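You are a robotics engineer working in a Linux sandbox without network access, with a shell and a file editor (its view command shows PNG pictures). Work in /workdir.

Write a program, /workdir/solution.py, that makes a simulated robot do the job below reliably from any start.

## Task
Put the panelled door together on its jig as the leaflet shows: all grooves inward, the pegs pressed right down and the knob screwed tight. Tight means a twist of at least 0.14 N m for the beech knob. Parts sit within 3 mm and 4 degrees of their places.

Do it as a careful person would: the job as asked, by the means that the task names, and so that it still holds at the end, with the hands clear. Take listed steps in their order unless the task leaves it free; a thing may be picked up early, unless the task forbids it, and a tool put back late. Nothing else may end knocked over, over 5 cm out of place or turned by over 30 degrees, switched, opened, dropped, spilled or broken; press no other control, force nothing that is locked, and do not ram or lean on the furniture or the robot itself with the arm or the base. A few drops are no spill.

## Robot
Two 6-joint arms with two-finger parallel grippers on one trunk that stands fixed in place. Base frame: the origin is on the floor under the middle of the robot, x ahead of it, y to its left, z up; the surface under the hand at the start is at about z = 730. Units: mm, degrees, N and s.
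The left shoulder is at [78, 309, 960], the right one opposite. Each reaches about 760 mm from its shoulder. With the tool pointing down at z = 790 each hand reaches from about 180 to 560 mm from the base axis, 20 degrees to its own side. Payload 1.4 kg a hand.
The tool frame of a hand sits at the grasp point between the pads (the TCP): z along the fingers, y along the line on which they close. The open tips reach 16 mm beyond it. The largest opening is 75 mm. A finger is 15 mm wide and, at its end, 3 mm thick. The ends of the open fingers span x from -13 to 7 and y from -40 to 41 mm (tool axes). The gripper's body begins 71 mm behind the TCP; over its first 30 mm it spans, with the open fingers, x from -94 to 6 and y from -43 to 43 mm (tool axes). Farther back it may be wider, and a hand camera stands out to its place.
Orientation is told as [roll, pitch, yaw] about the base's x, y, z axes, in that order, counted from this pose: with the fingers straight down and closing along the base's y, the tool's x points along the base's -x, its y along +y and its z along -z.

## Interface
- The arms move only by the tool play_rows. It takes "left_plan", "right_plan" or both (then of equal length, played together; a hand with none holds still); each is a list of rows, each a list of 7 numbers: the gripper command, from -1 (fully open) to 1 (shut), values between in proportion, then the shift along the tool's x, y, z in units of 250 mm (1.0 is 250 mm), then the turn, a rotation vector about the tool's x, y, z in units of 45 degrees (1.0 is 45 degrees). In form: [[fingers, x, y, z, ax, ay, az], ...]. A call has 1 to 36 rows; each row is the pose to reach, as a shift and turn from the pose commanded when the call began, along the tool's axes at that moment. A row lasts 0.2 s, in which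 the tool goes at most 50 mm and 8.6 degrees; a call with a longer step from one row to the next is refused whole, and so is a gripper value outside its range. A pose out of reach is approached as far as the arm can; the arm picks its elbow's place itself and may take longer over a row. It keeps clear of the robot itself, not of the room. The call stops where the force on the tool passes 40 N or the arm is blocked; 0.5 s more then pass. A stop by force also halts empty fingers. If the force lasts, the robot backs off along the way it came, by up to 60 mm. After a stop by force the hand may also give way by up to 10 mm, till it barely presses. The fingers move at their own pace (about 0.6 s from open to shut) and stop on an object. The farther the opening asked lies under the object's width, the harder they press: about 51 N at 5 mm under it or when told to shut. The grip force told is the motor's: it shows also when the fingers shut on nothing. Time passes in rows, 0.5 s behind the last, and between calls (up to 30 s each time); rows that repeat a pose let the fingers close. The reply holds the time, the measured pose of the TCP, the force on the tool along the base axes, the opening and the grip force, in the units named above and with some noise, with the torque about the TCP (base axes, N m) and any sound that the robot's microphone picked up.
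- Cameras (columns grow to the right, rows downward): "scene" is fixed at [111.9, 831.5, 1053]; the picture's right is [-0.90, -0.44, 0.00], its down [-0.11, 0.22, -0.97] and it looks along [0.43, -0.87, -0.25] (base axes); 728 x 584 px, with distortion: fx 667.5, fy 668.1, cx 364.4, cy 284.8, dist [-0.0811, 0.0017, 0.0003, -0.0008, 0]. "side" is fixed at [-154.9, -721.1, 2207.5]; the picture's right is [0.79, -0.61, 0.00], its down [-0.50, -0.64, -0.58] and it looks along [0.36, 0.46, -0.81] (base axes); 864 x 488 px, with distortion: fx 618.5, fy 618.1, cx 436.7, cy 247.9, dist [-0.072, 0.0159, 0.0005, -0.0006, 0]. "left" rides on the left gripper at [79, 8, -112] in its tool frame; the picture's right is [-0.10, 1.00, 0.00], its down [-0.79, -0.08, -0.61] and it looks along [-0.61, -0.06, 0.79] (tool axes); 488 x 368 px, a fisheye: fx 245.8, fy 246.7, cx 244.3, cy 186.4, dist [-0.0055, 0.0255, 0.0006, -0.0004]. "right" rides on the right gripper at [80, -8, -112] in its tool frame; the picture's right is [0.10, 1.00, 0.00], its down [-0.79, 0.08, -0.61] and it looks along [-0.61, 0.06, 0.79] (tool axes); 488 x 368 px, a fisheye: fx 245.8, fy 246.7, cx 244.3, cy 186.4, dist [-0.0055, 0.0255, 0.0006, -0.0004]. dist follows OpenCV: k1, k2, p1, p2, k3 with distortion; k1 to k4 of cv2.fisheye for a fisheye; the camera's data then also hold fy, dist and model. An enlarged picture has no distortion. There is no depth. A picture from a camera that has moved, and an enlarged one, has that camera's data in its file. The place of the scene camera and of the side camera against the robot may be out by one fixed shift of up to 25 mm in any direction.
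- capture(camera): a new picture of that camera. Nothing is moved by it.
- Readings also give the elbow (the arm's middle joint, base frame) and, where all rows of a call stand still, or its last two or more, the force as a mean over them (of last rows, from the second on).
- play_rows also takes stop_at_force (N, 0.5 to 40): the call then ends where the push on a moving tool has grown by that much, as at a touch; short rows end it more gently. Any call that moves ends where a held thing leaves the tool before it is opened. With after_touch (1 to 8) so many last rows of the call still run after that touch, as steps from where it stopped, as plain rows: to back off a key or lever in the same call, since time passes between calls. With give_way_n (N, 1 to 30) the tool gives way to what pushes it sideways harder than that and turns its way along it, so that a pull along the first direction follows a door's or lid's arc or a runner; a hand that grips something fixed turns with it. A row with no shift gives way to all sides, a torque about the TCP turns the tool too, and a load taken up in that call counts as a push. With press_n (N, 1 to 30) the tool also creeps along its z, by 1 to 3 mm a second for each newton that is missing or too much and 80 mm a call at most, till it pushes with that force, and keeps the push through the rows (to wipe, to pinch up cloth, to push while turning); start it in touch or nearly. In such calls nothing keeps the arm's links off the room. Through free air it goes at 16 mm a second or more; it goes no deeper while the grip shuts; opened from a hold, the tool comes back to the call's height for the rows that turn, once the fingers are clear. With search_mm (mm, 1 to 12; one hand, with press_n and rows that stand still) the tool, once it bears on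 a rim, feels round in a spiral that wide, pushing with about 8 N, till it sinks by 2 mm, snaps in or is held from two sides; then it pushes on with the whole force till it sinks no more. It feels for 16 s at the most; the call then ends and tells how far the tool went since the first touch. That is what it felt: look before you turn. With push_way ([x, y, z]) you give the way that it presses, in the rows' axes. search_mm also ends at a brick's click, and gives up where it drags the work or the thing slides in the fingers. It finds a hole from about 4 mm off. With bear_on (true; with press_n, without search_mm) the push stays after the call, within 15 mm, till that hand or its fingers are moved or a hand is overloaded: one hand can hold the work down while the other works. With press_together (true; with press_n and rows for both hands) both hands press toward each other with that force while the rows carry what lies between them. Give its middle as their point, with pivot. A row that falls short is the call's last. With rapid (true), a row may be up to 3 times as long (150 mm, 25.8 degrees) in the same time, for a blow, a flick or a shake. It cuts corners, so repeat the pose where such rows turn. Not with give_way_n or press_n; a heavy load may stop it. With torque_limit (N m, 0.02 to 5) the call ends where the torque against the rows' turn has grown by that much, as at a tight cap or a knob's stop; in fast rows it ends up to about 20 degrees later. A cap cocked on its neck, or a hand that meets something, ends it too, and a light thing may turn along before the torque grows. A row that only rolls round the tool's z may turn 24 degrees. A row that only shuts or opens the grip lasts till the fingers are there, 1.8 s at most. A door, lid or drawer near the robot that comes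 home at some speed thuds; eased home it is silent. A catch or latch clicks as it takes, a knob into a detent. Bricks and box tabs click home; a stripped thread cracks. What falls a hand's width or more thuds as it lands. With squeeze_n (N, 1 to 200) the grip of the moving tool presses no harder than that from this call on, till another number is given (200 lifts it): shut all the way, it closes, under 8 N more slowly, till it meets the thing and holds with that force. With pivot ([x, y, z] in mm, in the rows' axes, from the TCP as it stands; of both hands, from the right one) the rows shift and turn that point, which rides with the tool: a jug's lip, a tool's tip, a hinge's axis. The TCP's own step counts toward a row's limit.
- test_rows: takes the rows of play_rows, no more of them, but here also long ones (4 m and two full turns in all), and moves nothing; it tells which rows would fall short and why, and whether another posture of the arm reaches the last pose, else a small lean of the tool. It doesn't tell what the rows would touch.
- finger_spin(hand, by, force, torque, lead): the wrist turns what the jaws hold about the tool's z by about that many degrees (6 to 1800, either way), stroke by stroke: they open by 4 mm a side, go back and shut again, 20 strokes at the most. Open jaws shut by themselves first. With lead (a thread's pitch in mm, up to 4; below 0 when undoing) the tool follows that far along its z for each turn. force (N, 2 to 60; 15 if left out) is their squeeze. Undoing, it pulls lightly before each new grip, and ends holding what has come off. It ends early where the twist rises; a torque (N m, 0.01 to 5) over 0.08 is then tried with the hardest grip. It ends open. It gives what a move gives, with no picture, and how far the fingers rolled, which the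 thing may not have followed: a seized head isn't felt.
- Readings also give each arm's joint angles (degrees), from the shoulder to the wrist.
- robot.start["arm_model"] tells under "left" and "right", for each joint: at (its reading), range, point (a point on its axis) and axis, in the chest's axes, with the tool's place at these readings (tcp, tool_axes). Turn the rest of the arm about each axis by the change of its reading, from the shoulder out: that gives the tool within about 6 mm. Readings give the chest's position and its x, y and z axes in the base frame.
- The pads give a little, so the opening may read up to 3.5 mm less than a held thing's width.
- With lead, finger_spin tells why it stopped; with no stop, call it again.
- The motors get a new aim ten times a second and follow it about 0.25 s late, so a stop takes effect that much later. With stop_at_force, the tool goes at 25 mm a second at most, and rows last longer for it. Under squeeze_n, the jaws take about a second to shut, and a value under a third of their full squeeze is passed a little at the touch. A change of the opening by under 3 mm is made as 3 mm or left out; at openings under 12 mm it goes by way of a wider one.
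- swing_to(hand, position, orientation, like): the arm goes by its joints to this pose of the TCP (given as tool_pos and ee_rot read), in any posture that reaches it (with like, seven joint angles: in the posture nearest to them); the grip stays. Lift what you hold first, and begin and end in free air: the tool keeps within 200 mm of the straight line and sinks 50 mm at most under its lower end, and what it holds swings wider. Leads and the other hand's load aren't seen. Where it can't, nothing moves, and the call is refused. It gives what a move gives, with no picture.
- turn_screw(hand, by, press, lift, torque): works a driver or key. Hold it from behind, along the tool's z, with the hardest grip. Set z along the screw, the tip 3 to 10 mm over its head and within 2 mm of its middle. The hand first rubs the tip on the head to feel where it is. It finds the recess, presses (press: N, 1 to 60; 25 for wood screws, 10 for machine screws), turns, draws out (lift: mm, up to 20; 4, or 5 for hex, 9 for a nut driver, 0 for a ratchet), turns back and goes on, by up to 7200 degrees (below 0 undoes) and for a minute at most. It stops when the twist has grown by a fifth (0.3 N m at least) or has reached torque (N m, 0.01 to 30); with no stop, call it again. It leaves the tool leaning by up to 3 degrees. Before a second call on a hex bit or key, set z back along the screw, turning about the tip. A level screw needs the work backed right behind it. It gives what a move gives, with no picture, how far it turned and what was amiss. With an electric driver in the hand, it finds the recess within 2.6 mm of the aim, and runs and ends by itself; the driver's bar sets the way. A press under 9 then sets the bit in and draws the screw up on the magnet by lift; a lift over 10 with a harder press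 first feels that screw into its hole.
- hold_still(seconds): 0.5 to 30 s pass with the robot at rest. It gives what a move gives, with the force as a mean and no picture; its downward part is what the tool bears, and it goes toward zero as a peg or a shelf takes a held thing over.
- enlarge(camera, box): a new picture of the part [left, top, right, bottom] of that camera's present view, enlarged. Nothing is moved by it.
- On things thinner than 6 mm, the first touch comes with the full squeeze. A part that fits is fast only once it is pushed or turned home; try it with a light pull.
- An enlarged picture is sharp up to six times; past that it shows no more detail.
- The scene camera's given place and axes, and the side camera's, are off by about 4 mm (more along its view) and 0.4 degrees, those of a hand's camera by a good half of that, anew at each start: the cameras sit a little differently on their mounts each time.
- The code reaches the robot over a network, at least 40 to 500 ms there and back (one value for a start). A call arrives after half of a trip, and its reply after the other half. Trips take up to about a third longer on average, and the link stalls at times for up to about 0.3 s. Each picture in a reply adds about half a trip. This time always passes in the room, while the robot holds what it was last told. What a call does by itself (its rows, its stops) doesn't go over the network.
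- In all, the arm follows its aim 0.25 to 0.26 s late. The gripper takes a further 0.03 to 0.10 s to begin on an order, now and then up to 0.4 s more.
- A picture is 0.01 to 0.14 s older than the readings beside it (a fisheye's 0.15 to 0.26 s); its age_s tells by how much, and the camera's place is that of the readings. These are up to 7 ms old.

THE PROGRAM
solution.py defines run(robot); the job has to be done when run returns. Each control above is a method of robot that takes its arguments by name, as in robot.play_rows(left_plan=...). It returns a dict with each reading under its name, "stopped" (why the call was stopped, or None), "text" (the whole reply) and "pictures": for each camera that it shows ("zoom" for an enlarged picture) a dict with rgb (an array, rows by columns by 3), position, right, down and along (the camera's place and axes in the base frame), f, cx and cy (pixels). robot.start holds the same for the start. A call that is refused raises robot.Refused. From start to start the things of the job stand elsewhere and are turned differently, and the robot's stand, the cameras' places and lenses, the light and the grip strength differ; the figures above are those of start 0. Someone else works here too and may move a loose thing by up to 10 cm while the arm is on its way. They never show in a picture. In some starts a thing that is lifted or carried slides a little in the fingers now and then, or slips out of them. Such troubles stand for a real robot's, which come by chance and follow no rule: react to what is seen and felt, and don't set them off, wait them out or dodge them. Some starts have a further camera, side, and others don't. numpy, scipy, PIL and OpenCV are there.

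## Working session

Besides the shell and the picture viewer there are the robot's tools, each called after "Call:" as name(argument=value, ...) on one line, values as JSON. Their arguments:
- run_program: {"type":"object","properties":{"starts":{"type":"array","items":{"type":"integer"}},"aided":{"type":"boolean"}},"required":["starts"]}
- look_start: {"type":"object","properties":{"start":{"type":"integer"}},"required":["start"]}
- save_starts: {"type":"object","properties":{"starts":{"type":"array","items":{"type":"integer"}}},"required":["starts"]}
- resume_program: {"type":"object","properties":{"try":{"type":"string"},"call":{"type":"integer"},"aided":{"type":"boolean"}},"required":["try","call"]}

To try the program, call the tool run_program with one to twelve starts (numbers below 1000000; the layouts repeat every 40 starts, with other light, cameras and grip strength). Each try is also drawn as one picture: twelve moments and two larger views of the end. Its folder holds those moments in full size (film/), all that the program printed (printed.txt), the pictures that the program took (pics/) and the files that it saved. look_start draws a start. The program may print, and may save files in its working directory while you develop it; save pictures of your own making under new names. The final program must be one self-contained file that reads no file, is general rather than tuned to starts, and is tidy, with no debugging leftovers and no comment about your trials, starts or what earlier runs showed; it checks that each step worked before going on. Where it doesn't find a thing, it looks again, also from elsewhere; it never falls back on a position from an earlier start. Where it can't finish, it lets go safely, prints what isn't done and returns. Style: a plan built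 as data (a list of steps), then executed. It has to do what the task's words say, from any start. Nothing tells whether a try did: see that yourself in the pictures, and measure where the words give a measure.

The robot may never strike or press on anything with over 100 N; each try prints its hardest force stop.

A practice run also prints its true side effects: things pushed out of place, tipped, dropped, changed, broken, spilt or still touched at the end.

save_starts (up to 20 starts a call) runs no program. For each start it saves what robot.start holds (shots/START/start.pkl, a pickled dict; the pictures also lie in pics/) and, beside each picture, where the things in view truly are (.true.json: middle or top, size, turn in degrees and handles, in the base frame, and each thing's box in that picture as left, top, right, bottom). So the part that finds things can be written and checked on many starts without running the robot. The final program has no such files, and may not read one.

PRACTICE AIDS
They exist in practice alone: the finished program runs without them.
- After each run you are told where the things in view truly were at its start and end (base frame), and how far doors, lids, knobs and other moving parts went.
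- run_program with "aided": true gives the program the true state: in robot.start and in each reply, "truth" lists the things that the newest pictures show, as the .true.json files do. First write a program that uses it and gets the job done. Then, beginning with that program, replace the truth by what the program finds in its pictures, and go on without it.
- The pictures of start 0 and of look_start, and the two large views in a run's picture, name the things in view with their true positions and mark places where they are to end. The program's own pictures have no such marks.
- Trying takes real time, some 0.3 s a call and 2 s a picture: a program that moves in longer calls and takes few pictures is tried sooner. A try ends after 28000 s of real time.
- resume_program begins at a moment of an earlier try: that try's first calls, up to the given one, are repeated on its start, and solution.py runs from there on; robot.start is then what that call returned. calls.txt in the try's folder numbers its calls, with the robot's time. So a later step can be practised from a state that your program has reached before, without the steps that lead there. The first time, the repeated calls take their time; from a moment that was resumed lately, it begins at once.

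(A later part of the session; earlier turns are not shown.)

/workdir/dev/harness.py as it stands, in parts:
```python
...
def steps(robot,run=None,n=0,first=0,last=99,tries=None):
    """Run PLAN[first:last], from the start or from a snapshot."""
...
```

Call:
run_program(starts=[345,346,347,348,349,350,351,352,353,354,355,356])

```text
start 345: the program ran to its end; ended at 1927 s after 738 calls; force stops 0; side effects: none; picture: runs/059_start345/film.png
truly, at the start (base frame, mm): knob stile middle [582.0, 105.0, 766.0], turned -90.0 degrees; end rail middle [497.0, 327.0, 760.0], turned -90.0 degrees; end rail middle [497.0, 467.0, 760.0], turned -90.0 degrees; middle rail middle [497.0, 397.0, 760.0], turned -90.0 degrees; long muntin middle [359.0, 395.0, 760.0], turned -90.0 degrees; short muntin middle [297.0, 375.0, 760.0], turned -90.0 degrees; long panel middle [563.0, -180.0, 759.0], turned -90.0 degrees; short panel middle [387.0, -127.0, 759.0], turned -90.0 degrees; long panel middle [476.0, -180.0, 759.0], turned -90.0 degrees; short panel middle [387.0, -244.0, 759.0], turned -90.0 degrees; walnut peg middle [307.0, -100.0, 769.0], turned -90.0 degrees; walnut peg middle [307.0, -138.0, 769.0], turned -90.0 degrees; walnut peg middle [307.0, -176.0, 769.0], turned -90.0 degrees; walnut peg middle [307.0, -214.0, 769.0], turned -90.0 degrees; beech knob middle [307.0, -267.0, 765.0], turned -90.0 degrees; door jig board middle [435.0, 105.0, 747.0], turned -90.0 degrees
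truly, at the end (base frame, mm): knob stile middle [343.0, 105.0, 766.0], turned -90.0 degrees; end rail middle [423.0, -35.0, 760.0], turned -90.0 degrees; end rail middle [424.0, 245.0, 760.0], turned 90.0 degrees; middle rail middle [424.0, 131.0, 760.0], turned -90.0 degrees; long muntin middle [424.0, 49.0, 760.0], turned 90.0 degrees; short muntin middle [424.0, 187.0, 760.0], turned 90.0 degrees; long panel middle [385.0, 49.0, 759.0], turned 90.0 degrees; short panel middle [462.0, 187.0, 759.0], turned -90.0 degrees; long panel middle [462.0, 49.0, 759.0], turned -90.0 degrees; short panel middle [385.0, 187.0, 759.0], turned 89.0 degrees; walnut peg middle [346.0, 243.0, 770.0], turned -150.0 degrees; walnut peg middle [502.0, 242.0, 770.0], turned 149.0 degrees; walnut peg middle [501.0, -34.0, 770.0], turned 165.0 degrees; walnut peg middle [346.0, -33.0, 770.0], turned -60.0 degrees; beech knob middle [343.0, 131.0, 785.0], turned -151.0 degrees; door jig board middle [435.0, 105.0, 747.0], turned -90.0 degrees
short muntin: the short muntin slipped out of the fingers. Trying again.
knob stile: the knob stile slipped out of the fingers. Trying again.
The knob is tight: the wrist reads 0.35 N m.
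The door is put together.

start 346: the program ran to its end; ended at 1749 s after 740 calls; force stops 0; side effects: none; picture: runs/059_start346/film.png
truly, at the start (base frame, mm): knob stile middle [582.0, 5.0, 766.0], turned -90.0 degrees; end rail middle [497.0, 227.0, 760.0], turned -90.0 degrees; end rail middle [497.0, 367.0, 760.0], turned -90.0 degrees; middle rail middle [497.0, 297.0, 760.0], turned -90.0 degrees; long muntin middle [359.0, 295.0, 760.0], turned -90.0 degrees; short muntin middle [297.0, 275.0, 760.0], turned -90.0 degrees; long panel middle [563.0, -280.0, 759.0], turned -90.0 degrees; short panel middle [387.0, -227.0, 759.0], turned -90.0 degrees; long panel middle [476.0, -280.0, 759.0], turned -90.0 degrees; short panel middle [387.0, -344.0, 759.0], turned -90.0 degrees; walnut peg middle [307.0, -200.0, 769.0], turned -90.0 degrees; walnut peg middle [307.0, -238.0, 769.0], turned -90.0 degrees; walnut peg middle [307.0, -276.0, 769.0], turned -90.0 degrees; walnut peg middle [307.0, -314.0, 769.0], turned -90.0 degrees; beech knob middle [307.0, -367.0, 765.0], turned -90.0 degrees; door jig board middle [435.0, 5.0, 747.0], turned -90.0 degrees
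truly, at the end (base frame, mm): knob stile middle [343.0, 5.0, 766.0], turned -90.0 degrees; end rail middle [424.0, -135.0, 760.0], turned -90.0 degrees; end rail middle [424.0, 145.0, 760.0], turned 90.0 degrees; middle rail middle [424.0, 31.0, 760.0], turned -90.0 degrees; long muntin middle [424.0, -51.0, 760.0], turned -90.0 degrees; short muntin middle [424.0, 87.0, 760.0], turned -90.0 degrees; long panel middle [386.0, -50.0, 759.0], turned 90.0 degrees; short panel middle [386.0, 88.0, 759.0], turned -90.0 degrees; long panel middle [462.0, -51.0, 759.0], turned 90.0 degrees; short panel middle [462.0, 88.0, 759.0], turned 90.0 degrees; walnut peg middle [502.0, 143.0, 770.0], turned -29.0 degrees; walnut peg middle [345.0, -133.0, 770.0], turned -75.0 degrees; walnut peg middle [346.0, 143.0, 770.0], turned -151.0 degrees; walnut peg middle [501.0, -133.0, 770.0], turned -178.0 degrees; beech knob middle [343.0, 31.0, 785.0], turned -89.0 degrees
long muntin: the long muntin slipped out of the fingers. Trying again.
second long panel: the long panel slipped out of the fingers. Trying again.
The knob is tight: the wrist reads 0.25 N m.
The door is put together.

start 347: the program ran to its end; ended at 1797 s after 707 calls; force stops 0; side effects: none; picture: runs/059_start347/film.png
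truly, at the start (base frame, mm): knob stile middle [582.0, 105.0, 766.0], turned -90.0 degrees; end rail middle [497.0, 327.0, 760.0], turned -90.0 degrees; end rail middle [497.0, 467.0, 760.0], turned -90.0 degrees; middle rail middle [497.0, 397.0, 760.0], turned -90.0 degrees; long muntin middle [359.0, 395.0, 760.0], turned -90.0 degrees; short muntin middle [297.0, 375.0, 760.0], turned -90.0 degrees; long panel middle [563.0, -180.0, 759.0], turned -90.0 degrees; short panel middle [387.0, -127.0, 759.0], turned -90.0 degrees; long panel middle [476.0, -180.0, 759.0], turned -90.0 degrees; short panel middle [387.0, -244.0, 759.0], turned -90.0 degrees; walnut peg middle [307.0, -100.0, 769.0], turned -90.0 degrees; walnut peg middle [307.0, -138.0, 769.0], turned -90.0 degrees; walnut peg middle [307.0, -176.0, 769.0], turned -90.0 degrees; walnut peg middle [307.0, -214.0, 769.0], turned -90.0 degrees; beech knob middle [307.0, -267.0, 765.0], turned -90.0 degrees; door jig board middle [435.0, 105.0, 747.0], turned -90.0 degrees
truly, at the end (base frame, mm): knob stile middle [343.0, 106.0, 766.0], turned -90.0 degrees; end rail middle [424.0, -34.0, 760.0], turned -90.0 degrees; end rail middle [424.0, 246.0, 760.0], turned 90.0 degrees; middle rail middle [424.0, 132.0, 760.0], turned -90.0 degrees; long muntin middle [424.0, 50.0, 760.0], turned 90.0 degrees; short muntin middle [424.0, 188.0, 760.0], turned 90.0 degrees; long panel middle [386.0, 50.0, 759.0], turned 90.0 degrees; short panel middle [462.0, 188.0, 759.0], turned -90.0 degrees; long panel middle [462.0, 49.0, 759.0], turned -90.0 degrees; short panel middle [386.0, 188.0, 759.0], turned -90.0 degrees; walnut peg middle [346.0, 244.0, 770.0], turned 40.0 degrees; walnut peg middle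 [502.0, 243.0, 770.0], turned 164.0 degrees; walnut peg middle [346.0, -32.0, 770.0], turned -76.0 degrees; walnut peg middle [502.0, -33.0, 770.0], turned 45.0 degrees; beech knob middle [343.0, 132.0, 785.0], turned 71.0 degrees; door jig board middle [435.0, 105.0, 747.0], turned -90.0 degrees
The knob is tight: the wrist reads 0.25 N m.
The door is put together.

start 348: the program ran to its end; ended at 1692 s after 716 calls; force stops 0; side effects: none; picture: runs/059_start348/film.png
truly, at the start (base frame, mm): knob stile middle [582.0, 5.0, 766.0], turned -90.0 degrees; end rail middle [497.0, 227.0, 760.0], turned -90.0 degrees; end rail middle [497.0, 367.0, 760.0], turned -90.0 degrees; middle rail middle [497.0, 297.0, 760.0], turned -90.0 degrees; long muntin middle [359.0, 295.0, 760.0], turned -90.0 degrees; short muntin middle [297.0, 275.0, 760.0], turned -90.0 degrees; long panel middle [563.0, -280.0, 759.0], turned -90.0 degrees; short panel middle [387.0, -227.0, 759.0], turned -90.0 degrees; long panel middle [476.0, -280.0, 759.0], turned -90.0 degrees; short panel middle [387.0, -344.0, 759.0], turned -90.0 degrees; walnut peg middle [307.0, -200.0, 769.0], turned -90.0 degrees; walnut peg middle [307.0, -238.0, 769.0], turned -90.0 degrees; walnut peg middle [307.0, -276.0, 769.0], turned -90.0 degrees; walnut peg middle [307.0, -314.0, 769.0], turned -90.0 degrees; beech knob middle [307.0, -367.0, 765.0], turned -90.0 degrees; door jig board middle [435.0, 5.0, 747.0], turned -90.0 degrees
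truly, at the end (base frame, mm): knob stile middle [342.0, 6.0, 766.0], turned -90.0 degrees; end rail middle [423.0, -135.0, 760.0], turned -90.0 degrees; end rail middle [424.0, 146.0, 760.0], turned 90.0 degrees; middle rail middle [423.0, 31.0, 760.0], turned -90.0 degrees; long muntin middle [424.0, -51.0, 760.0], turned 90.0 degrees; short muntin middle [424.0, 87.0, 760.0], turned -90.0 degrees; long panel middle [386.0, -51.0, 759.0], turned 90.0 degrees; short panel middle [462.0, 87.0, 759.0], turned -90.0 degrees; long panel middle [462.0, -51.0, 759.0], turned -90.0 degrees; short panel middle [386.0, 87.0, 759.0], turned 90.0 degrees; walnut peg middle [501.0, 143.0, 770.0], turned -69.0 degrees; walnut peg middle [346.0, 144.0, 770.0], turned -165.0 degrees; walnut peg middle [501.0, -133.0, 770.0], turned 31.0 degrees; walnut peg middle [345.0, -132.0, 770.0], turned -61.0 degrees; beech knob middle [342.0, 32.0, 785.0], turned 33.0 degrees
The knob is tight: the wrist reads 0.24 N m.
The door is put together.

start 349: the program ran to its end; ended at 1774 s after 665 calls; force stops 0; side effects: none; picture: runs/059_start349/film.png
truly, at the start (base frame, mm): knob stile middle [582.0, 55.0, 766.0], turned -90.0 degrees; end rail middle [497.0, 277.0, 760.0], turned -90.0 degrees; end rail middle [497.0, 417.0, 760.0], turned -90.0 degrees; middle rail middle [497.0, 347.0, 760.0], turned -90.0 degrees; long muntin middle [359.0, 345.0, 760.0], turned -90.0 degrees; short muntin middle [297.0, 325.0, 760.0], turned -90.0 degrees; long panel middle [563.0, -230.0, 759.0], turned -90.0 degrees; short panel middle [387.0, -177.0, 759.0], turned -90.0 degrees; long panel middle [476.0, -230.0, 759.0], turned -90.0 degrees; short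 panel middle [387.0, -294.0, 759.0], turned -90.0 degrees; walnut peg middle [307.0, -150.0, 769.0], turned -90.0 degrees; walnut peg middle [307.0, -188.0, 769.0], turned -90.0 degrees; walnut peg middle [307.0, -226.0, 769.0], turned -90.0 degrees; walnut peg middle [307.0, -264.0, 769.0], turned -90.0 degrees; beech knob middle [307.0, -317.0, 765.0], turned -90.0 degrees; door jig board middle [435.0, 55.0, 747.0], turned -90.0 degrees
truly, at the end (base frame, mm): knob stile middle [342.0, 55.0, 766.0], turned -90.0 degrees; end rail middle [424.0, -84.0, 760.0], turned -90.0 degrees; end rail middle [424.0, 196.0, 760.0], turned 90.0 degrees; middle rail middle [424.0, 82.0, 760.0], turned -90.0 degrees; long muntin middle [424.0, 0.0, 760.0], turned 89.0 degrees; short muntin middle [424.0, 138.0, 760.0], turned 90.0 degrees; long panel middle [386.0, 0.0, 759.0], turned 89.0 degrees; short panel middle [462.0, 137.0, 759.0], turned -90.0 degrees; long panel middle [462.0, -1.0, 759.0], turned -90.0 degrees; short panel middle [386.0, 138.0, 759.0], turned -91.0 degrees; walnut peg middle [345.0, 193.0, 770.0], turned 60.0 degrees; walnut peg middle [502.0, 193.0, 770.0], turned -31.0 degrees; walnut peg middle [345.0, -83.0, 770.0], turned -60.0 degrees; walnut peg middle [501.0, -83.0, 770.0], turned 34.0 degrees; beech knob middle [342.0, 81.0, 785.0], turned -125.0 degrees
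The knob is tight: the wrist reads 0.24 N m.
The door is put together.

start 350: the program ran to its end; ended at 1634 s after 673 calls; force stops 0; side effects: none; picture: runs/059_start350/film.png
truly, at the start (base frame, mm): knob stile middle [532.0, 105.0, 766.0], turned -90.0 degrees; end rail middle [447.0, 327.0, 760.0], turned -90.0 degrees; end rail middle [447.0, 467.0, 760.0], turned -90.0 degrees; middle rail middle [447.0, 397.0, 760.0], turned -90.0 degrees; long muntin middle [309.0, 395.0, 760.0], turned -90.0 degrees; short muntin middle [247.0, 375.0, 760.0], turned -90.0 degrees; long panel middle [513.0, -180.0, 759.0], turned -90.0 degrees; short panel middle [337.0, -127.0, 759.0], turned -90.0 degrees; long panel middle [426.0, -180.0, 759.0], turned -90.0 degrees; short panel middle [337.0, -244.0, 759.0], turned -90.0 degrees; walnut peg middle [257.0, -100.0, 769.0], turned -90.0 degrees; walnut peg middle [257.0, -138.0, 769.0], turned -90.0 degrees; walnut peg middle [257.0, -176.0, 769.0], turned -90.0 degrees; walnut peg middle [257.0, -214.0, 769.0], turned -90.0 degrees; beech knob middle [257.0, -267.0, 765.0], turned -90.0 degrees; door jig board middle [385.0, 105.0, 747.0], turned -90.0 degrees
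truly, at the end (base frame, mm): knob stile middle [293.0, 105.0, 766.0], turned -90.0 degrees; end rail middle [373.0, -35.0, 760.0], turned -90.0 degrees; end rail middle [374.0, 245.0, 760.0], turned 90.0 degrees; middle rail middle [374.0, 131.0, 760.0], turned -90.0 degrees; long muntin middle [374.0, 49.0, 760.0], turned 90.0 degrees; short muntin middle [374.0, 187.0, 760.0], turned 90.0 degrees; long panel middle [335.0, 49.0, 759.0], turned -90.0 degrees; short panel middle [412.0, 187.0, 759.0], turned -90.0 degrees; long panel middle [412.0, 48.0, 759.0], turned -90.0 degrees; short panel middle [335.0, 187.0, 759.0], turned -90.0 degrees; walnut peg middle [296.0, 243.0, 770.0], turned -103.0 degrees; walnut peg middle [452.0, 242.0, 770.0], turned -134.0 degrees; walnut peg middle [451.0, -34.0, 770.0], turned 15.0 degrees; walnut peg middle [295.0, -33.0, 770.0], turned -76.0 degrees; beech knob middle [293.0, 131.0, 785.0], turned -145.0 degrees; door jig board middle [385.0, 105.0, 747.0], turned -90.0 degrees
The knob is tight: the wrist reads 0.26 N m.
The door is put together.

start 351: the program ran to its end; ended at 1879 s after 784 calls; force stops 0; side effects: none; picture: runs/059_start351/film.png
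truly, at the start (base frame, mm): knob stile middle [582.0, 105.0, 766.0], turned -90.0 degrees; end rail middle [497.0, 327.0, 760.0], turned -90.0 degrees; end rail middle [497.0, 467.0, 760.0], turned -90.0 degrees; middle rail middle [497.0, 397.0, 760.0], turned -90.0 degrees; long muntin middle [359.0, 395.0, 760.0], turned -90.0 degrees; short muntin middle [297.0, 375.0, 760.0], turned -90.0 degrees; long panel middle [563.0, -180.0, 759.0], turned -90.0 degrees; short panel middle [387.0, -127.0, 759.0], turned -90.0 degrees; long panel middle [476.0, -180.0, 759.0], turned -90.0 degrees; short panel middle [387.0, -244.0, 759.0], turned -90.0 degrees; walnut peg middle [307.0, -100.0, 769.0], turned -90.0 degrees; walnut peg middle [307.0, -138.0, 769.0], turned -90.0 degrees; walnut peg middle [307.0, -176.0, 769.0], turned -90.0 degrees; walnut peg middle [307.0, -214.0, 769.0], turned -90.0 degrees; beech knob middle [307.0, -267.0, 765.0], turned -90.0 degrees; door jig board middle [435.0, 105.0, 747.0], turned -90.0 degrees
truly, at the end (base frame, mm): knob stile middle [342.0, 105.0, 766.0], turned -90.0 degrees; end rail middle [423.0, -35.0, 760.0], turned -90.0 degrees; end rail middle [424.0, 245.0, 760.0], turned 90.0 degrees; middle rail middle [424.0, 131.0, 760.0], turned -90.0 degrees; long muntin middle [424.0, 49.0, 760.0], turned 90.0 degrees; short muntin middle [424.0, 187.0, 760.0], turned 90.0 degrees; long panel middle [386.0, 49.0, 759.0], turned 89.0 degrees; short panel middle [463.0, 187.0, 759.0], turned -90.0 degrees; long panel middle [462.0, 48.0, 759.0], turned -90.0 degrees; short panel middle [386.0, 187.0, 759.0], turned 90.0 degrees; walnut peg middle [346.0, 243.0, 770.0], turned -137.0 degrees; walnut peg middle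 [502.0, 242.0, 770.0], turned -75.0 degrees; walnut peg middle [502.0, -34.0, 770.0], turned 32.0 degrees; walnut peg middle [345.0, -33.0, 770.0], turned -60.0 degrees; beech knob middle [342.0, 131.0, 785.0], turned 74.0 degrees; door jig board middle [435.0, 105.0, 747.0], turned -90.0 degrees
left end rail: the end rail slipped out of the fingers. Trying again.
second long panel: the long panel slipped out of the fingers. Trying again.
The knob is tight: the wrist reads 0.31 N m.
The door is put together.

start 352: the program ran to its end; ended at 2101 s after 814 calls; force stops 0; side effects: none; picture: runs/059_start352/film.png
truly, at the start (base frame, mm): knob stile middle [632.0, 5.0, 766.0], turned -90.0 degrees; end rail middle [547.0, 227.0, 760.0], turned -90.0 degrees; end rail middle [547.0, 367.0, 760.0], turned -90.0 degrees; middle rail middle [547.0, 297.0, 760.0], turned -90.0 degrees; long muntin middle [409.0, 295.0, 760.0], turned -90.0 degrees; short muntin middle [347.0, 275.0, 760.0], turned -90.0 degrees; long panel middle [613.0, -280.0, 759.0], turned -90.0 degrees; short panel middle [437.0, -227.0, 759.0], turned -90.0 degrees; long panel middle [526.0, -280.0, 759.0], turned -90.0 degrees; short panel middle [437.0, -344.0, 759.0], turned -90.0 degrees; walnut peg middle [357.0, -200.0, 769.0], turned -90.0 degrees; walnut peg middle [357.0, -238.0, 769.0], turned -90.0 degrees; walnut peg middle [357.0, -276.0, 769.0], turned -90.0 degrees; walnut peg middle [357.0, -314.0, 769.0], turned -90.0 degrees; beech knob middle [357.0, -367.0, 765.0], turned -90.0 degrees; door jig board middle [485.0, 5.0, 747.0], turned -90.0 degrees
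truly, at the end (base frame, mm): knob stile middle [393.0, 6.0, 766.0], turned -90.0 degrees; end rail middle [473.0, -134.0, 760.0], turned -90.0 degrees; end rail middle [474.0, 146.0, 760.0], turned 90.0 degrees; middle rail middle [474.0, 32.0, 760.0], turned -90.0 degrees; long muntin middle [474.0, -50.0, 760.0], turned 90.0 degrees; short muntin middle [474.0, 88.0, 760.0], turned -90.0 degrees; long panel middle [436.0, -50.0, 759.0], turned -90.0 degrees; short panel middle [512.0, 88.0, 759.0], turned 90.0 degrees; long panel middle [512.0, -51.0, 759.0], turned -90.0 degrees; short panel middle [436.0, 88.0, 759.0], turned 90.0 degrees; walnut peg middle [396.0, 144.0, 770.0], turned -164.0 degrees; walnut peg middle [552.0, 143.0, 770.0], turned 78.0 degrees; walnut peg middle [395.0, -132.0, 770.0], turned -61.0 degrees; walnut peg middle [551.0, -133.0, 770.0], turned 176.0 degrees; beech knob middle [393.0, 32.0, 785.0], turned -115.0 degrees
The knob is tight: the wrist reads 0.24 N m.
The door is put together.

start 353: the program ran to its end; ended at 1738 s after 741 calls; force stops 0; side effects: none; picture: runs/059_start353/film.png
truly, at the start (base frame, mm): knob stile middle [632.0, 105.0, 766.0], turned -90.0 degrees; end rail middle [547.0, 327.0, 760.0], turned -90.0 degrees; end rail middle [547.0, 467.0, 760.0], turned -90.0 degrees; middle rail middle [547.0, 397.0, 760.0], turned -90.0 degrees; long muntin middle [409.0, 395.0, 760.0], turned -90.0 degrees; short muntin middle [347.0, 375.0, 760.0], turned -90.0 degrees; long panel middle [613.0, -180.0, 759.0], turned -90.0 degrees; short panel middle [437.0, -127.0, 759.0], turned -90.0 degrees; long panel middle [526.0, -180.0, 759.0], turned -90.0 degrees; short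 panel middle [437.0, -244.0, 759.0], turned -90.0 degrees; walnut peg middle [357.0, -100.0, 769.0], turned -90.0 degrees; walnut peg middle [357.0, -138.0, 769.0], turned -90.0 degrees; walnut peg middle [357.0, -176.0, 769.0], turned -90.0 degrees; walnut peg middle [357.0, -214.0, 769.0], turned -90.0 degrees; beech knob middle [357.0, -267.0, 765.0], turned -90.0 degrees; door jig board middle [485.0, 105.0, 747.0], turned -90.0 degrees
truly, at the end (base frame, mm): knob stile middle [393.0, 105.0, 766.0], turned -90.0 degrees; end rail middle [474.0, -35.0, 760.0], turned -90.0 degrees; end rail middle [474.0, 245.0, 760.0], turned 90.0 degrees; middle rail middle [474.0, 131.0, 760.0], turned -90.0 degrees; long muntin middle [474.0, 49.0, 760.0], turned 90.0 degrees; short muntin middle [474.0, 187.0, 760.0], turned 90.0 degrees; long panel middle [435.0, 50.0, 759.0], turned -90.0 degrees; short panel middle [513.0, 187.0, 759.0], turned 90.0 degrees; long panel middle [512.0, 48.0, 759.0], turned -90.0 degrees; short panel middle [436.0, 187.0, 759.0], turned 90.0 degrees; walnut peg middle [396.0, 243.0, 770.0], turned 55.0 degrees; walnut peg middle [552.0, 242.0, 770.0], turned -42.0 degrees; walnut peg middle [552.0, -34.0, 770.0], turned 165.0 degrees; walnut peg middle [395.0, -33.0, 770.0], turned -122.0 degrees; beech knob middle [393.0, 131.0, 785.0], turned -17.0 degrees
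long muntin: the long muntin slipped out of the fingers. Trying again.
The knob is tight: the wrist reads 0.27 N m.
The door is put together.

start 354: the program ran to its end; ended at 1607 s after 701 calls; force stops 0; side effects: none; picture: runs/059_start354/film.png
truly, at the start (base frame, mm): knob stile middle [482.0, 5.0, 766.0], turned -90.0 degrees; end rail middle [397.0, 227.0, 760.0], turned -90.0 degrees; end rail middle [397.0, 367.0, 760.0], turned -90.0 degrees; middle rail middle [397.0, 297.0, 760.0], turned -90.0 degrees; long muntin middle [259.0, 295.0, 760.0], turned -90.0 degrees; short muntin middle [197.0, 275.0, 760.0], turned -90.0 degrees; long panel middle [463.0, -280.0, 759.0], turned -90.0 degrees; short panel middle [287.0, -227.0, 759.0], turned -90.0 degrees; long panel middle [376.0, -280.0, 759.0], turned -90.0 degrees; short panel middle [287.0, -344.0, 759.0], turned -90.0 degrees; walnut peg middle [207.0, -200.0, 769.0], turned -90.0 degrees; walnut peg middle [207.0, -238.0, 769.0], turned -90.0 degrees; walnut peg middle [207.0, -276.0, 769.0], turned -90.0 degrees; walnut peg middle [207.0, -314.0, 769.0], turned -90.0 degrees; beech knob middle [207.0, -367.0, 765.0], turned -90.0 degrees; door jig board middle [335.0, 5.0, 747.0], turned -90.0 degrees
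truly, at the end (base frame, mm): knob stile middle [242.0, 6.0, 766.0], turned -90.0 degrees; end rail middle [324.0, -135.0, 760.0], turned -90.0 degrees; end rail middle [324.0, 145.0, 760.0], turned 90.0 degrees; middle rail middle [324.0, 31.0, 760.0], turned -90.0 degrees; long muntin middle [324.0, -51.0, 760.0], turned -90.0 degrees; short muntin middle [324.0, 87.0, 760.0], turned -90.0 degrees; long panel middle [285.0, -50.0, 759.0], turned -90.0 degrees; short panel middle [362.0, 87.0, 759.0], turned -90.0 degrees; long panel middle [362.0, -51.0, 759.0], turned -90.0 degrees; short panel middle [286.0, 88.0, 759.0], turned 90.0 degrees; walnut peg middle [246.0, 144.0, 770.0], turned -151.0 degrees; walnut peg middle [401.0, -133.0, 770.0], turned -91.0 degrees; walnut peg middle [402.0, 143.0, 770.0], turned -165.0 degrees; walnut peg middle [245.0, -132.0, 770.0], turned -77.0 degrees; beech knob middle [242.0, 32.0, 785.0], turned -46.0 degrees
The knob is tight: the wrist reads 0.24 N m.
The door is put together.

start 355: the program ran to its end; ended at 1548 s after 660 calls; force stops 0; side effects: none; picture: runs/059_start355/film.png
truly, at the start (base frame, mm): knob stile middle [532.0, 105.0, 766.0], turned -90.0 degrees; end rail middle [447.0, 327.0, 760.0], turned -90.0 degrees; end rail middle [447.0, 467.0, 760.0], turned -90.0 degrees; middle rail middle [447.0, 397.0, 760.0], turned -90.0 degrees; long muntin middle [309.0, 395.0, 760.0], turned -90.0 degrees; short muntin middle [247.0, 375.0, 760.0], turned -90.0 degrees; long panel middle [513.0, -180.0, 759.0], turned -90.0 degrees; short panel middle [337.0, -127.0, 759.0], turned -90.0 degrees; long panel middle [426.0, -180.0, 759.0], turned -90.0 degrees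; short panel middle [337.0, -244.0, 759.0], turned -90.0 degrees; walnut peg middle [257.0, -100.0, 769.0], turned -90.0 degrees; walnut peg middle [257.0, -138.0, 769.0], turned -90.0 degrees; walnut peg middle [257.0, -176.0, 769.0], turned -90.0 degrees; walnut peg middle [257.0, -214.0, 769.0], turned -90.0 degrees; beech knob middle [257.0, -267.0, 765.0], turned -90.0 degrees; door jig board middle [385.0, 105.0, 747.0], turned -90.0 degrees
truly, at the end (base frame, mm): knob stile middle [293.0, 105.0, 766.0], turned -90.0 degrees; end rail middle [374.0, -35.0, 760.0], turned -90.0 degrees; end rail middle [374.0, 245.0, 760.0], turned 90.0 degrees; middle rail middle [374.0, 131.0, 760.0], turned -90.0 degrees; long muntin middle [374.0, 49.0, 760.0], turned 90.0 degrees; short muntin middle [374.0, 187.0, 760.0], turned 90.0 degrees; long panel middle [336.0, 49.0, 759.0], turned -90.0 degrees; short panel middle [412.0, 188.0, 759.0], turned -90.0 degrees; long panel middle [412.0, 49.0, 759.0], turned -90.0 degrees; short panel middle [336.0, 187.0, 759.0], turned -90.0 degrees; walnut peg middle [296.0, 243.0, 770.0], turned -103.0 degrees; walnut peg middle [452.0, 243.0, 770.0], turned -136.0 degrees; walnut peg middle [452.0, -33.0, 770.0], turned 15.0 degrees; walnut peg middle [295.0, -33.0, 770.0], turned -75.0 degrees; beech knob middle [293.0, 131.0, 785.0], turned -149.0 degrees; door jig board middle [385.0, 105.0, 747.0], turned -90.0 degrees
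The knob is tight: the wrist reads 0.25 N m.
The door is put together.

start 356: the program ran to its end; ended at 1473 s after 241 calls; force stops 0; side effects: none; picture: runs/059_start356/film.png
truly, at the start (base frame, mm): knob stile middle [482.0, 105.0, 766.0], turned -90.0 degrees; end rail middle [397.0, 327.0, 760.0], turned -90.0 degrees; end rail middle [397.0, 467.0, 760.0], turned -90.0 degrees; middle rail middle [397.0, 397.0, 760.0], turned -90.0 degrees; long muntin middle [259.0, 395.0, 760.0], turned -90.0 degrees; short muntin middle [197.0, 375.0, 760.0], turned -90.0 degrees; long panel middle [463.0, -180.0, 759.0], turned -90.0 degrees; short panel middle [287.0, -127.0, 759.0], turned -90.0 degrees; long panel middle [376.0, -180.0, 759.0], turned -90.0 degrees; short panel middle [287.0, -244.0, 759.0], turned -90.0 degrees; walnut peg middle [207.0, -100.0, 769.0], turned -90.0 degrees; walnut peg middle [207.0, -138.0, 769.0], turned -90.0 degrees; walnut peg middle [207.0, -176.0, 769.0], turned -90.0 degrees; walnut peg middle [207.0, -214.0, 769.0], turned -90.0 degrees; beech knob middle [207.0, -267.0, 765.0], turned -90.0 degrees; door jig board middle [335.0, 105.0, 747.0], turned -90.0 degrees
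truly, at the end (base frame, mm): knob stile middle [482.0, 105.0, 766.0], turned -90.0 degrees; end rail middle [397.0, 327.0, 760.0], turned -90.0 degrees; end rail middle [397.0, 467.0, 760.0], turned -90.0 degrees; middle rail middle [397.0, 397.0, 760.0], turned -90.0 degrees; long muntin middle [259.0, 395.0, 760.0], turned -90.0 degrees; short muntin middle [197.0, 375.0, 760.0], turned -90.0 degrees; long panel middle [463.0, -180.0, 759.0], turned -90.0 degrees; short panel middle [287.0, -127.0, 759.0], turned -90.0 degrees; long panel middle [376.0, -180.0, 759.0], turned -90.0 degrees; short panel middle [287.0, -244.0, 759.0], turned -90.0 degrees; walnut peg middle [207.0, -100.0, 769.0], turned -90.0 degrees; walnut peg middle [207.0, -138.0, 769.0], turned -90.0 degrees; walnut peg middle [207.0, -176.0, 769.0], turned -90.0 degrees; walnut peg middle [207.0, -214.0, 769.0], turned -90.0 degrees; beech knob middle [207.0, -267.0, 765.0], turned -90.0 degrees; door jig board middle [335.0, 105.0, 747.0], turned -90.0 degrees
finding the parts: not found: middle rail, end rail, end rail, long muntin. Trying again.
finding the parts: not found: middle rail, end rail, end rail, long muntin. Trying again.
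finding the parts: not found: middle rail, end rail, end rail, long muntin. Trying again.
finding the parts: not found: middle rail, end rail, long muntin. Trying again.
finding the parts: not found: middle rail, end rail, end rail, long muntin. Trying again.
finding the parts: not found: middle rail, end rail, end rail, long muntin. Trying again.
finding the parts: not found: middle rail, end rail, long muntin. Trying again.
Stopped: not found: middle rail, end rail, long muntin. Not done: finding the parts; right end rail; middle rail; left end rail; first short panel; first long panel; long muntin; short muntin; second short panel; second long panel; knob stile; left peg of the knob stile; left peg of the hinge stile; right peg of the knob stile; right peg of the hinge stile; knob on its stud; knob screwed tight; squaring the door; check of the door.
```

```bash
cd /workdir; ls runs/059_start356/ runs/059_start356/pics | head -40; head -30 runs/059_start356/calls.txt | cut -c1-150; cat dev/sheet.py
```

```text
runs/059_start356/:
calls.txt
film
film.png
pics
printed.txt
solution.py

runs/059_start356/pics:
000_left.json
000_left.png
000_right.json
000_right.png
000_scene.json
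000_scene.png
000_side.json
000_side.png
001_scene.json
001_scene.png
002_right.json
002_right.png
003_left.json
003_left.png
004_side.json
004_side.png
005_left.json
005_left.png
006_right.json
006_right.png
014_left.json
014_left.png
018_left.json
018_left.png
023_right.json
023_right.png
026_right.json
026_right.png
030_left.json
030_left.png
033_left.json
1 0.2 s capture
2 0.7 s capture
3 1.2 s capture
4 1.7 s capture
5 2.4 s capture
6 3.9 s capture
7 6.3 s swing_to
8 11.7 s play_rows
9 12.8 s swing_to
10 18.9 s play_rows
11 19.2 s capture
12 45.6 s play_rows
13 47.7 s play_rows
14 48.0 s capture
15 68.1 s play_rows
16 74.2 s play_rows
17 74.5 s capture
18 89.3 s play_rows
19 89.7 s capture
20 103.0 s play_rows
21 105.6 s play_rows
22 106.0 s capture
23 117.4 s play_rows
24 117.7 s capture
25 129.8 s play_rows
26 130.1 s capture
27 141.3 s play_rows
28 141.6 s capture
29 155.0 s play_rows
30 161.5 s play_rows
import sys
from PIL import Image, ImageDraw
import os
def sheet(files,cols,out,scale=1):
    ims=[Image.open(f).convert('RGB') for f in files]
    if scale!=1: ims=[i.resize((int(i.width*scale),int(i.height*scale)),Image.LANCZOS) for i in ims]
    W=max(i.width for i in ims);H=max(i.height for i in ims)
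    rows=(len(ims)+cols-1)//cols
    o=Image.new('RGB',(W*cols,H*rows)); d=ImageDraw.Draw(o)
    for k,i in enumerate(ims):
        o.paste(i,((k%cols)*W,(k//cols)*H)); d.text(((k%cols)*W+3,(k//cols)*H+3),os.path.basename(files[k]),fill=(255,255,0))
    o.save(out)
if __name__=='__main__':
    sheet(sys.argv[4:],int(sys.argv[2]),sys.argv[1],float(sys.argv[3]))
```

```bash
cd /workdir; cat dev/src/5_arm.py
```

```text
# ------------------------------------------------------------------ moving an arm

# The joints stick by about this many degrees. A fading shake of that size lets them settle on their aim.
STICTION = np.array([0.3, 0.72, -0.6, 0.6, 0.66, 0.52])
SETTLING_BIAS = np.array([-0.05, 0.02, 0.15, -0.05, -0.06, -0.08])
STIFFNESS = np.array([80, 80, 80, 11, 11, 11]) * 1000 * RAD    # N mm per degree
PARKED = (270, 420, 1000)


class Trouble(Exception):
    """A step did not go as planned."""


class Stopped(Trouble):
    """The robot ended a move early."""


def hand_points(gap):
    """Points on the fingers, the gripper's body and the camera, in the tool frame, with a radius each."""
    points = []
    for sign in (-1, 1):
        sections = finger_corners(gap, sign)
        for a, b in zip(sections, sections[1:]):
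            for corners in np.linspace(a, b, 2, endpoint=False):
                count = 2 + int((corners[2, 0] - corners[0, 0]) / 14)
                points += [np.linspace(corners[k], corners[k + 2], count) for k in (0, 1)]
    fingers = np.concatenate(points)
    body = np.array(list(itertools.product((-94, -60, -26, 8), (-45, 0, 45), (-60, -100))))
    balls = np.array([(79, 0, -118, 28), (45, 0, -118, 12), (-44, 0, -130, 32), (-44, 0, -180, 38), (-44, 0, -240, 45)])
    return np.r_[fingers, body, balls[:, :3]], np.r_[np.zeros(len(fingers)), np.full(len(body), 3), balls[:, 3]]


def rows_between(A, B, mm, degrees):
    return max(1, math.ceil(max(np.linalg.norm(A[:3, 3] - B[:3, 3]) / mm, np.linalg.norm(turn_of(inv(A) @ B)) / degrees)))


class Arm(ArmModel):
    """One arm: its moves, its looks and what it may bump into."""

    def __init__(self, robot, world, name):
        start = robot.start
        tool = from_reading(start[name + "_tool_pos"], start[name + "_ee_rot"])
        super().__init__(world, 1 if name == "left" else -1, tool, View(start["pictures"][name]).given)
        self.robot, self.name = robot, name
        self.command, self.grip, self.load, self.reply, self.views = None, -1.0, None, start, []
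        self.idle, self.grasp, self.other = False, None, None
        self.lag = {"home": 1.8, "aside": -1.0}    # by how much a pushed part stays behind the fingertips' readings

    # -- what is possible

    def reach(self, T, margin=2.0):
        """Joint readings for T if the arm can comfortably get there, else None."""
        q = self.joints_for(T)
        if q is not None and q[2] > 31 and (q > JOINT_LIMITS[:, 0] + margin).all() and (q < JOINT_LIMITS[:, 1] - margin).all():
            return q
        return None

    def stretch(self, T):
        """A cost for how near the arm comes to its limits at T; inf beyond them."""
        q = self.reach(T)
        if q is None:
            return math.inf
        margin = np.minimum(q - JOINT_LIMITS[:, 0], JOINT_LIMITS[:, 1] - q).min()
        return (max(0, 75 - q[2]) / 20) ** 2 + max(0, 10 - margin) / 4 + (q[4] / 90 - 1) ** 2 + (q[5] / 150) ** 2 + 0.5 * self.idle

    def room(self, points, radii, things):
        """The least distance of these balls from the pedestal, the leaflet and the things, given as (shape, pose)."""
        x, y, z = points.T
        leaflet = np.maximum(0.89 * (196 + 0.51 * z - x), np.maximum(np.abs(y) - 400, z - 260))
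        least = min((leaflet - radii).min(), (distances(SHAPES["pedestal"], self.world.base.T, points) - radii).min() - 4)
        low = z - radii < 60
        for shape, T in things:
            if low.any() and np.linalg.norm(points[low] - T[:3, 3], axis=1).min() < shape.length + shape.width:
                least = min(least, (distances(shape, T, points[low]) - radii[low]).min())
        return least

    def allowance(self, q, gap):
        """How far the hand is, by its readings, from where the robot holds it off its own pedestal and shoulder."""
        T = forward(self.side, q)
        if T[0, 3] > 330:
            return math.inf
        points, radii = hand_points(gap)
        camera = np.linalg.norm(apply(T, (79, 0, -118))[:2] - self.shoulder[:2, 3])
        return min(camera - 88, (distances(SHAPES["pedestal"], np.eye(4), apply(T, points)) - radii).min() - 3)

    def clearance(self, T, gap, things):
        (points, radii), q = hand_points(gap), self.joints_for(T)
        points = apply(T, points)
        return -math.inf if q is None or (points[:, 2] - 0.65 * radii).min() < 0.5 else min(self.room(points, radii, things), self.allowance(q, gap))

    def hidden(self, T, point):
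        """Whether, with the tool at T, the pedestal stands between the camera and this point's surroundings."""
        eye = apply(T, self.mount.T[:3, 3])
        return cast([self.world.base], eye, unit(point + ring(25, 0, 4) - eye))[2].max() >= 0

    def obstacles(self, *but):
        return self.world.solids(self.world.board, *but)

    def carried_points(self):
        points, radii = hand_points(self.gap)
        if self.load is not None:
            points = np.r_[points, apply(self.load.T, self.load.shape.edges[::2])]
        return points, np.pad(radii, (0, len(points) - len(radii)))

    # -- the robot's calls

    def note(self, reply):
        self.reply, self.gap = reply, reply[self.name + "_finger_gap"]
        self.world.heard += str(reply.get("heard", ""))
        self.set_reading(from_reading(reply[self.name + "_tool_pos"], reply[self.name + "_ee_rot"]))

    def play(self, joints, **options):
        """Run through these joint positions, a row each."""
        weight = np.array([0, 0, 0 if self.load is None else self.load.shape.weight])
        aims = [forward(self.side, q + self.give(q, weight)) for q in joints]
        while aims:
            if self.command is None:
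                self.resume()
            poses = [self.command]
            while aims and len(poses) + rows_between(poses[-1], aims[0], 45, 8) <= 37:
                poses += blend(poses[-1], aims[0], rows_between(poses[-1], aims.pop(0), 45, 8))
            self.command = poses[-1]
            self.send([(D[:3, 3], turn_of(D)) for D in inv(poses[0]) @ poses[1:]], **options)

    def send(self, steps, **options):
        """Play rows. Where they are stopped or fall short, the arms' aims are no longer known."""
        rows = [[self.grip, *(np.divide(shift, 250).tolist()), *(np.divide(turn, 45).tolist())] for shift, turn in steps]
        since = self.load and self.load.pose()
        self.note(self.robot.play_rows(**{self.name + "_plan": rows}, **options))
        stopped = self.reply["stopped"]
        if stopped or "out of reach" in self.reply["text"]:
            self.command = self.other.command = None
        if stopped and self.load is not None:
            self.note(self.robot.play_rows(**{self.name + "_plan": [[self.grip] + [0.0] * 6] * 5}))
        if self.load is not None and self.gap < self.grasp.width - 5:
            thing, self.load = self.load, None
            self.world.let_fall(thing, since)
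            raise Trouble(f"the {thing.kind} slipped out of the fingers")
        if stopped:
            raise Stopped(f"the {self.name} arm was {stopped}")

    def resume(self):
        """Make the arm's aim known again, by aiming at where it stands."""
        self.command = forward(self.side, self.q)
        place, angles = to_reading(self.command)
        with contextlib.suppress(self.robot.Refused):
            self.note(self.robot.swing_to(hand=self.name, position=place, orientation=angles, like=self.reply[self.name + "_joint angles"]))

    def twist(self):
        """The torque about the vertical that the hand feels, in N m."""
        return self.reply[self.name + "_moment"][2]

    def set_gap(self, gap, **options):
        self.grip = float(np.clip(1 - gap / 37.5, -1, 1))
        self.send([(np.zeros(3), np.zeros(3))] * 2, **options)

    # -- moves in the board's frame

    def line(self, A, B, mm):
        return [self.nearest(T) for T in blend(A, B, rows_between(A, B, mm, mm / 2.5))]

    def inward(self, T):
        return unit((self.world.base.T @ self.shoulder)[:2, 3] - T[:2, 3])

    def nearest(self, T):
        """Joint readings for T, drawn in a little if the arm would be stretched straight there."""
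        for back in range(12):
            q = self.joints_for(moved(T, *(back * self.inward(T))))
            if q is not None and q[2] > 19:
                return q
        raise Trouble(f"the {self.name} arm can't reach that far")

    def give(self, q, force):
        """How far beyond q the joints must aim for the fingertips to push with this force."""
        T, points, axes = chain(self.side, q)
        return (np.cross(apply(T, (0, 0, 10)) - points, force @ self.stand()[:3, :3]) * axes).sum(1) / STIFFNESS

    def aim(self, T, force=(0, 0, 0)):
        q = self.nearest(T)
        return q + self.give(q, np.asarray(force, float))

    def holding(self, T):
        """The tool's pose that puts the load at T."""
        return T @ inv(self.load.T)

    def shaken(self, q, rows=10, size=2.4):
        return [q - SETTLING_BIAS + STICTION * a * (-1) ** k for k, a in enumerate(np.linspace(size, 0.7, rows))] + [q - SETTLING_BIAS]

    def trembling(self, joints, size=1.2):
        return [q - SETTLING_BIAS + STICTION * size * (-1) ** k for k, q in enumerate(joints)] + [joints[-1] - SETTLING_BIAS]

    def follow(self, joints, **options):
        """Run along these joint positions, each joint's aim leading it by what its friction takes."""
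        steps = np.diff([self.q, *joints], axis=0)
        aims = [q - SETTLING_BIAS + 0.7 * np.abs(STICTION) * np.tanh(step / 0.1) for q, step in zip(joints, steps)]
        self.play(aims + [aims[-1], joints[-1] - SETTLING_BIAS], **options)

    def slide(self, T, mm=6.0):
        """Go straight to T, so many mm a row."""
        self.follow(self.line(self.pose(), T, mm))

    def tap(self, high, low):
        """Go up to high, and come down to low with every joint moving one way only, so that it lands alike each time."""
        q0, q1, band = self.nearest(high), self.nearest(low), np.abs(STICTION)
        way = np.where(q1 - q0 > band / 2, 1, -1)
        run_up = q0 - way * band * 2.2 * (np.abs(q1 - q0) < 2.5 * band)
        self.play([run_up] * 3 + [q0 + (q1 - q0) * s + 0.8 * way * band - SETTLING_BIAS for s in (0, 0.25, 0.5, 0.7, 0.87, 1)])

    def press(self, T, forces, aside=0.0):
        """Press down at T, ever harder till something snaps, and ease off again."""
        force = 0
        for force in itertools.takewhile(lambda _: "snap" not in self.world.heard, forces):
            self.play(self.trembling([self.aim(T, (aside, 0, -force))] * 5))
            if self.pose()[2, 3] < T[2, 3] - 6 - force / 5:
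                break
        self.play(self.trembling([self.aim(T, (0, 0, -force * share)) for share in (0.6, 0.3, 0, 0)]))

    def settle(self, T, tolerance=1.0, tries=3, lead=()):
        """Come to rest at T. Gives the error that is left, in mm."""
        q, trim = self.nearest(T), np.zeros(6)
        for _ in range(tries):
            self.play([*lead, *self.shaken(q + trim)])
            error = np.linalg.norm(self.pose()[:3, 3] - T[:3, 3])
            if error < tolerance:
                break
            trim, lead = (trim + 0.7 * (q - self.q)).clip(-1, 1), ()
        return error

    def raised(self, T, height, points):
        """T lifted till the lowest of these points is that high, and shifted if it must be: into reach, or clear of the pedestal."""
        up = moved(T, z=height - apply(T, points)[:, 2].min())
        if up[2, 3] <= T[2, 3] and self.joints_for(T) is not None:
            return T
        way = self.inward(T) if self.reach(up, 0) is None else self.world.base.T[:2, 0]
        for shift in range(0, 80, 4):
            U = moved(up, *(shift * way))
            if self.reach(U, 0) is not None:
                spare = [self.allowance(q, self.gap) for q in self.line(T, U, 12)]
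                if (spare > np.minimum(8, spare[0] + 2 * np.arange(len(spare)) - 4)).all():
                    return U
        return None

    def route(self, T):
        """Joint positions that lead to T: straight up, across by the joints as low as is clear, straight down."""
        here, (points, radii), things = self.pose(), self.carried_points(), self.obstacles()
        best = None
        for height in (16, 34, 50, 75, 110, 150):
            start, end = self.raised(here, height, points), self.raised(T, height, points)
            if start is None or end is None:
                continue
            q0, q1 = self.joints_for(start), self.joints_for(end)
            count = max(rows_between(start, end, 22, 6), math.ceil(np.abs(q1 - q0).max() / 7))
            across = [q0 + (q1 - q0) * (0.5 - 0.5 * math.cos(s)) for s in np.linspace(0, math.pi, math.ceil(1.25 * count) + 1)]
            placed = [apply(self.pose_at(q), points) for q in across]
            least = [min(self.room(p, radii, things), (p[:, 2] - 0.65 * radii).min(), self.allowance(q, self.gap) + 8) for p, q in zip(placed, across)]
            spare = min(np.subtract(least, np.minimum(11, np.linspace(least[0], least[-1], len(least)) + 3 * (height > 40))))
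            spare = min(spare, min(least) - (11 if height < 40 else 0))
            if best is None or spare > best[0]:
                best = spare, self.line(here, start, 10) + across[1:] + self.line(end, T, 8)
            if spare > -3.5 * (height > 40):
                return best[1]
        if best is None or best[0] < -8:
            raise Trouble(f"the {self.name} arm finds no clear way")
        return best[1]

    def travel(self, T):
        self.follow(self.route(T))

    def park(self):
        T = self.world.base.T @ moved(TOOL_DOWN, PARKED[0], PARKED[1] * self.side, PARKED[2])
        if np.linalg.norm(self.pose()[:3, 3] - T[:3, 3]) > 50:
            self.travel(T)

    # -- looking

    def shoot(self, details=()):
        """A picture of the hand's camera, and enlarged ones around these points."""
        wide = View(self.robot.capture(camera=self.name)["pictures"][self.name])
        views = [wide]
        for point in details:
            px = wide.project(apply(inv(self.camera()), [point]))[0]
            corner = (px - 100).clip(0, wide.size - 200).round().astype(int).tolist()
            reply = self.robot.enlarge(camera=self.name, box=corner + [c + 200 for c in corner])
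            views.append(View(reply["pictures"]["zoom"]))
        return views

    def look(self, *details):
        self.views = self.shoot(details)
        return self.world.take_in(self, self.views)

    def viewpoint(self, point, distance, yaws, best_pitch=5):
        """The best tool pose from which the camera sees this point clear of the fingers, with its cost."""
        options = []
        for (rank, yaw), pitch, lean in itertools.product(enumerate(yaws), (10, 0, -12, -25), (0, -15, 15)):
            T = flat(0, 0, yaw) @ pose(turn=(0, pitch, 0)) @ pose(turn=(lean, 0, 0)) @ TOOL_DOWN
            T[:3, 3] = point - apply(T, self.mount.T[:3, 3] + distance * unit(np.array([-0.25, 0, 1])))
            q = self.reach(T, 6)
            if q is not None and q[2] > 40 and self.clearance(T, 75, self.obstacles()) > 15:
                options.append((rank + abs(pitch - best_pitch) / 8 + abs(lean) / 6 + abs(q[0] - 15) / 25 + 20 * self.hidden(T, point), T))
        return min(options, key=lambda option: option[0], default=(math.inf, None))
```

```bash
cd /workdir; P=runs/059_start356/pics; python3 dev/sheet.py /tmp/s356.png 4 0.8 $P/003_left.png $P/002_right.png $P/014_left.png $P/018_left.png $P/023_right.png $P/026_right.png $P/030_left.png $P/033_left.png $(ls $P/*.png | sed -n 17,20p); ls $P/*.png | sed -n 9,24p | xargs -n1 basename | tr '\n' ' '
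```

```text
005_left.png 006_right.png 014_left.png 018_left.png 023_right.png 026_right.png 030_left.png 033_left.png 036_left.png 039_left.png 043_right.png 046_right.png 049_right.png 052_right.png 056_left.png 060_left.png 
```

View /tmp/s356.png

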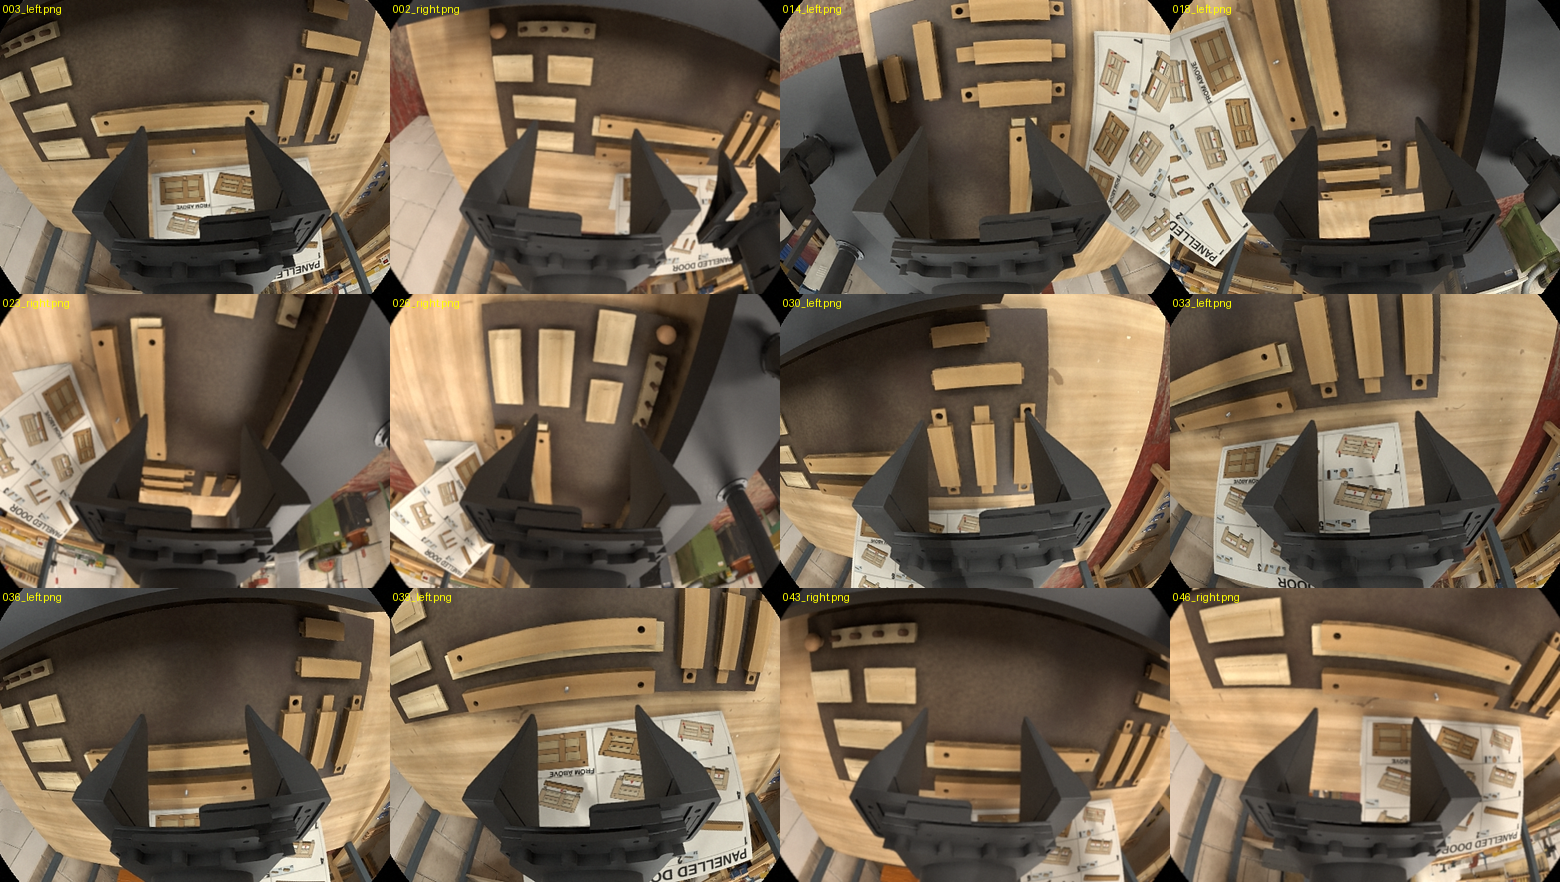

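```bash
cd /workdir; cat > solution.py <<'E'
import sys;sys.path.insert(0,'/workdir/dev')
from harness import *
def run(robot): steps(robot,last=2,tries=1)
E
```

```text
(no output)
```

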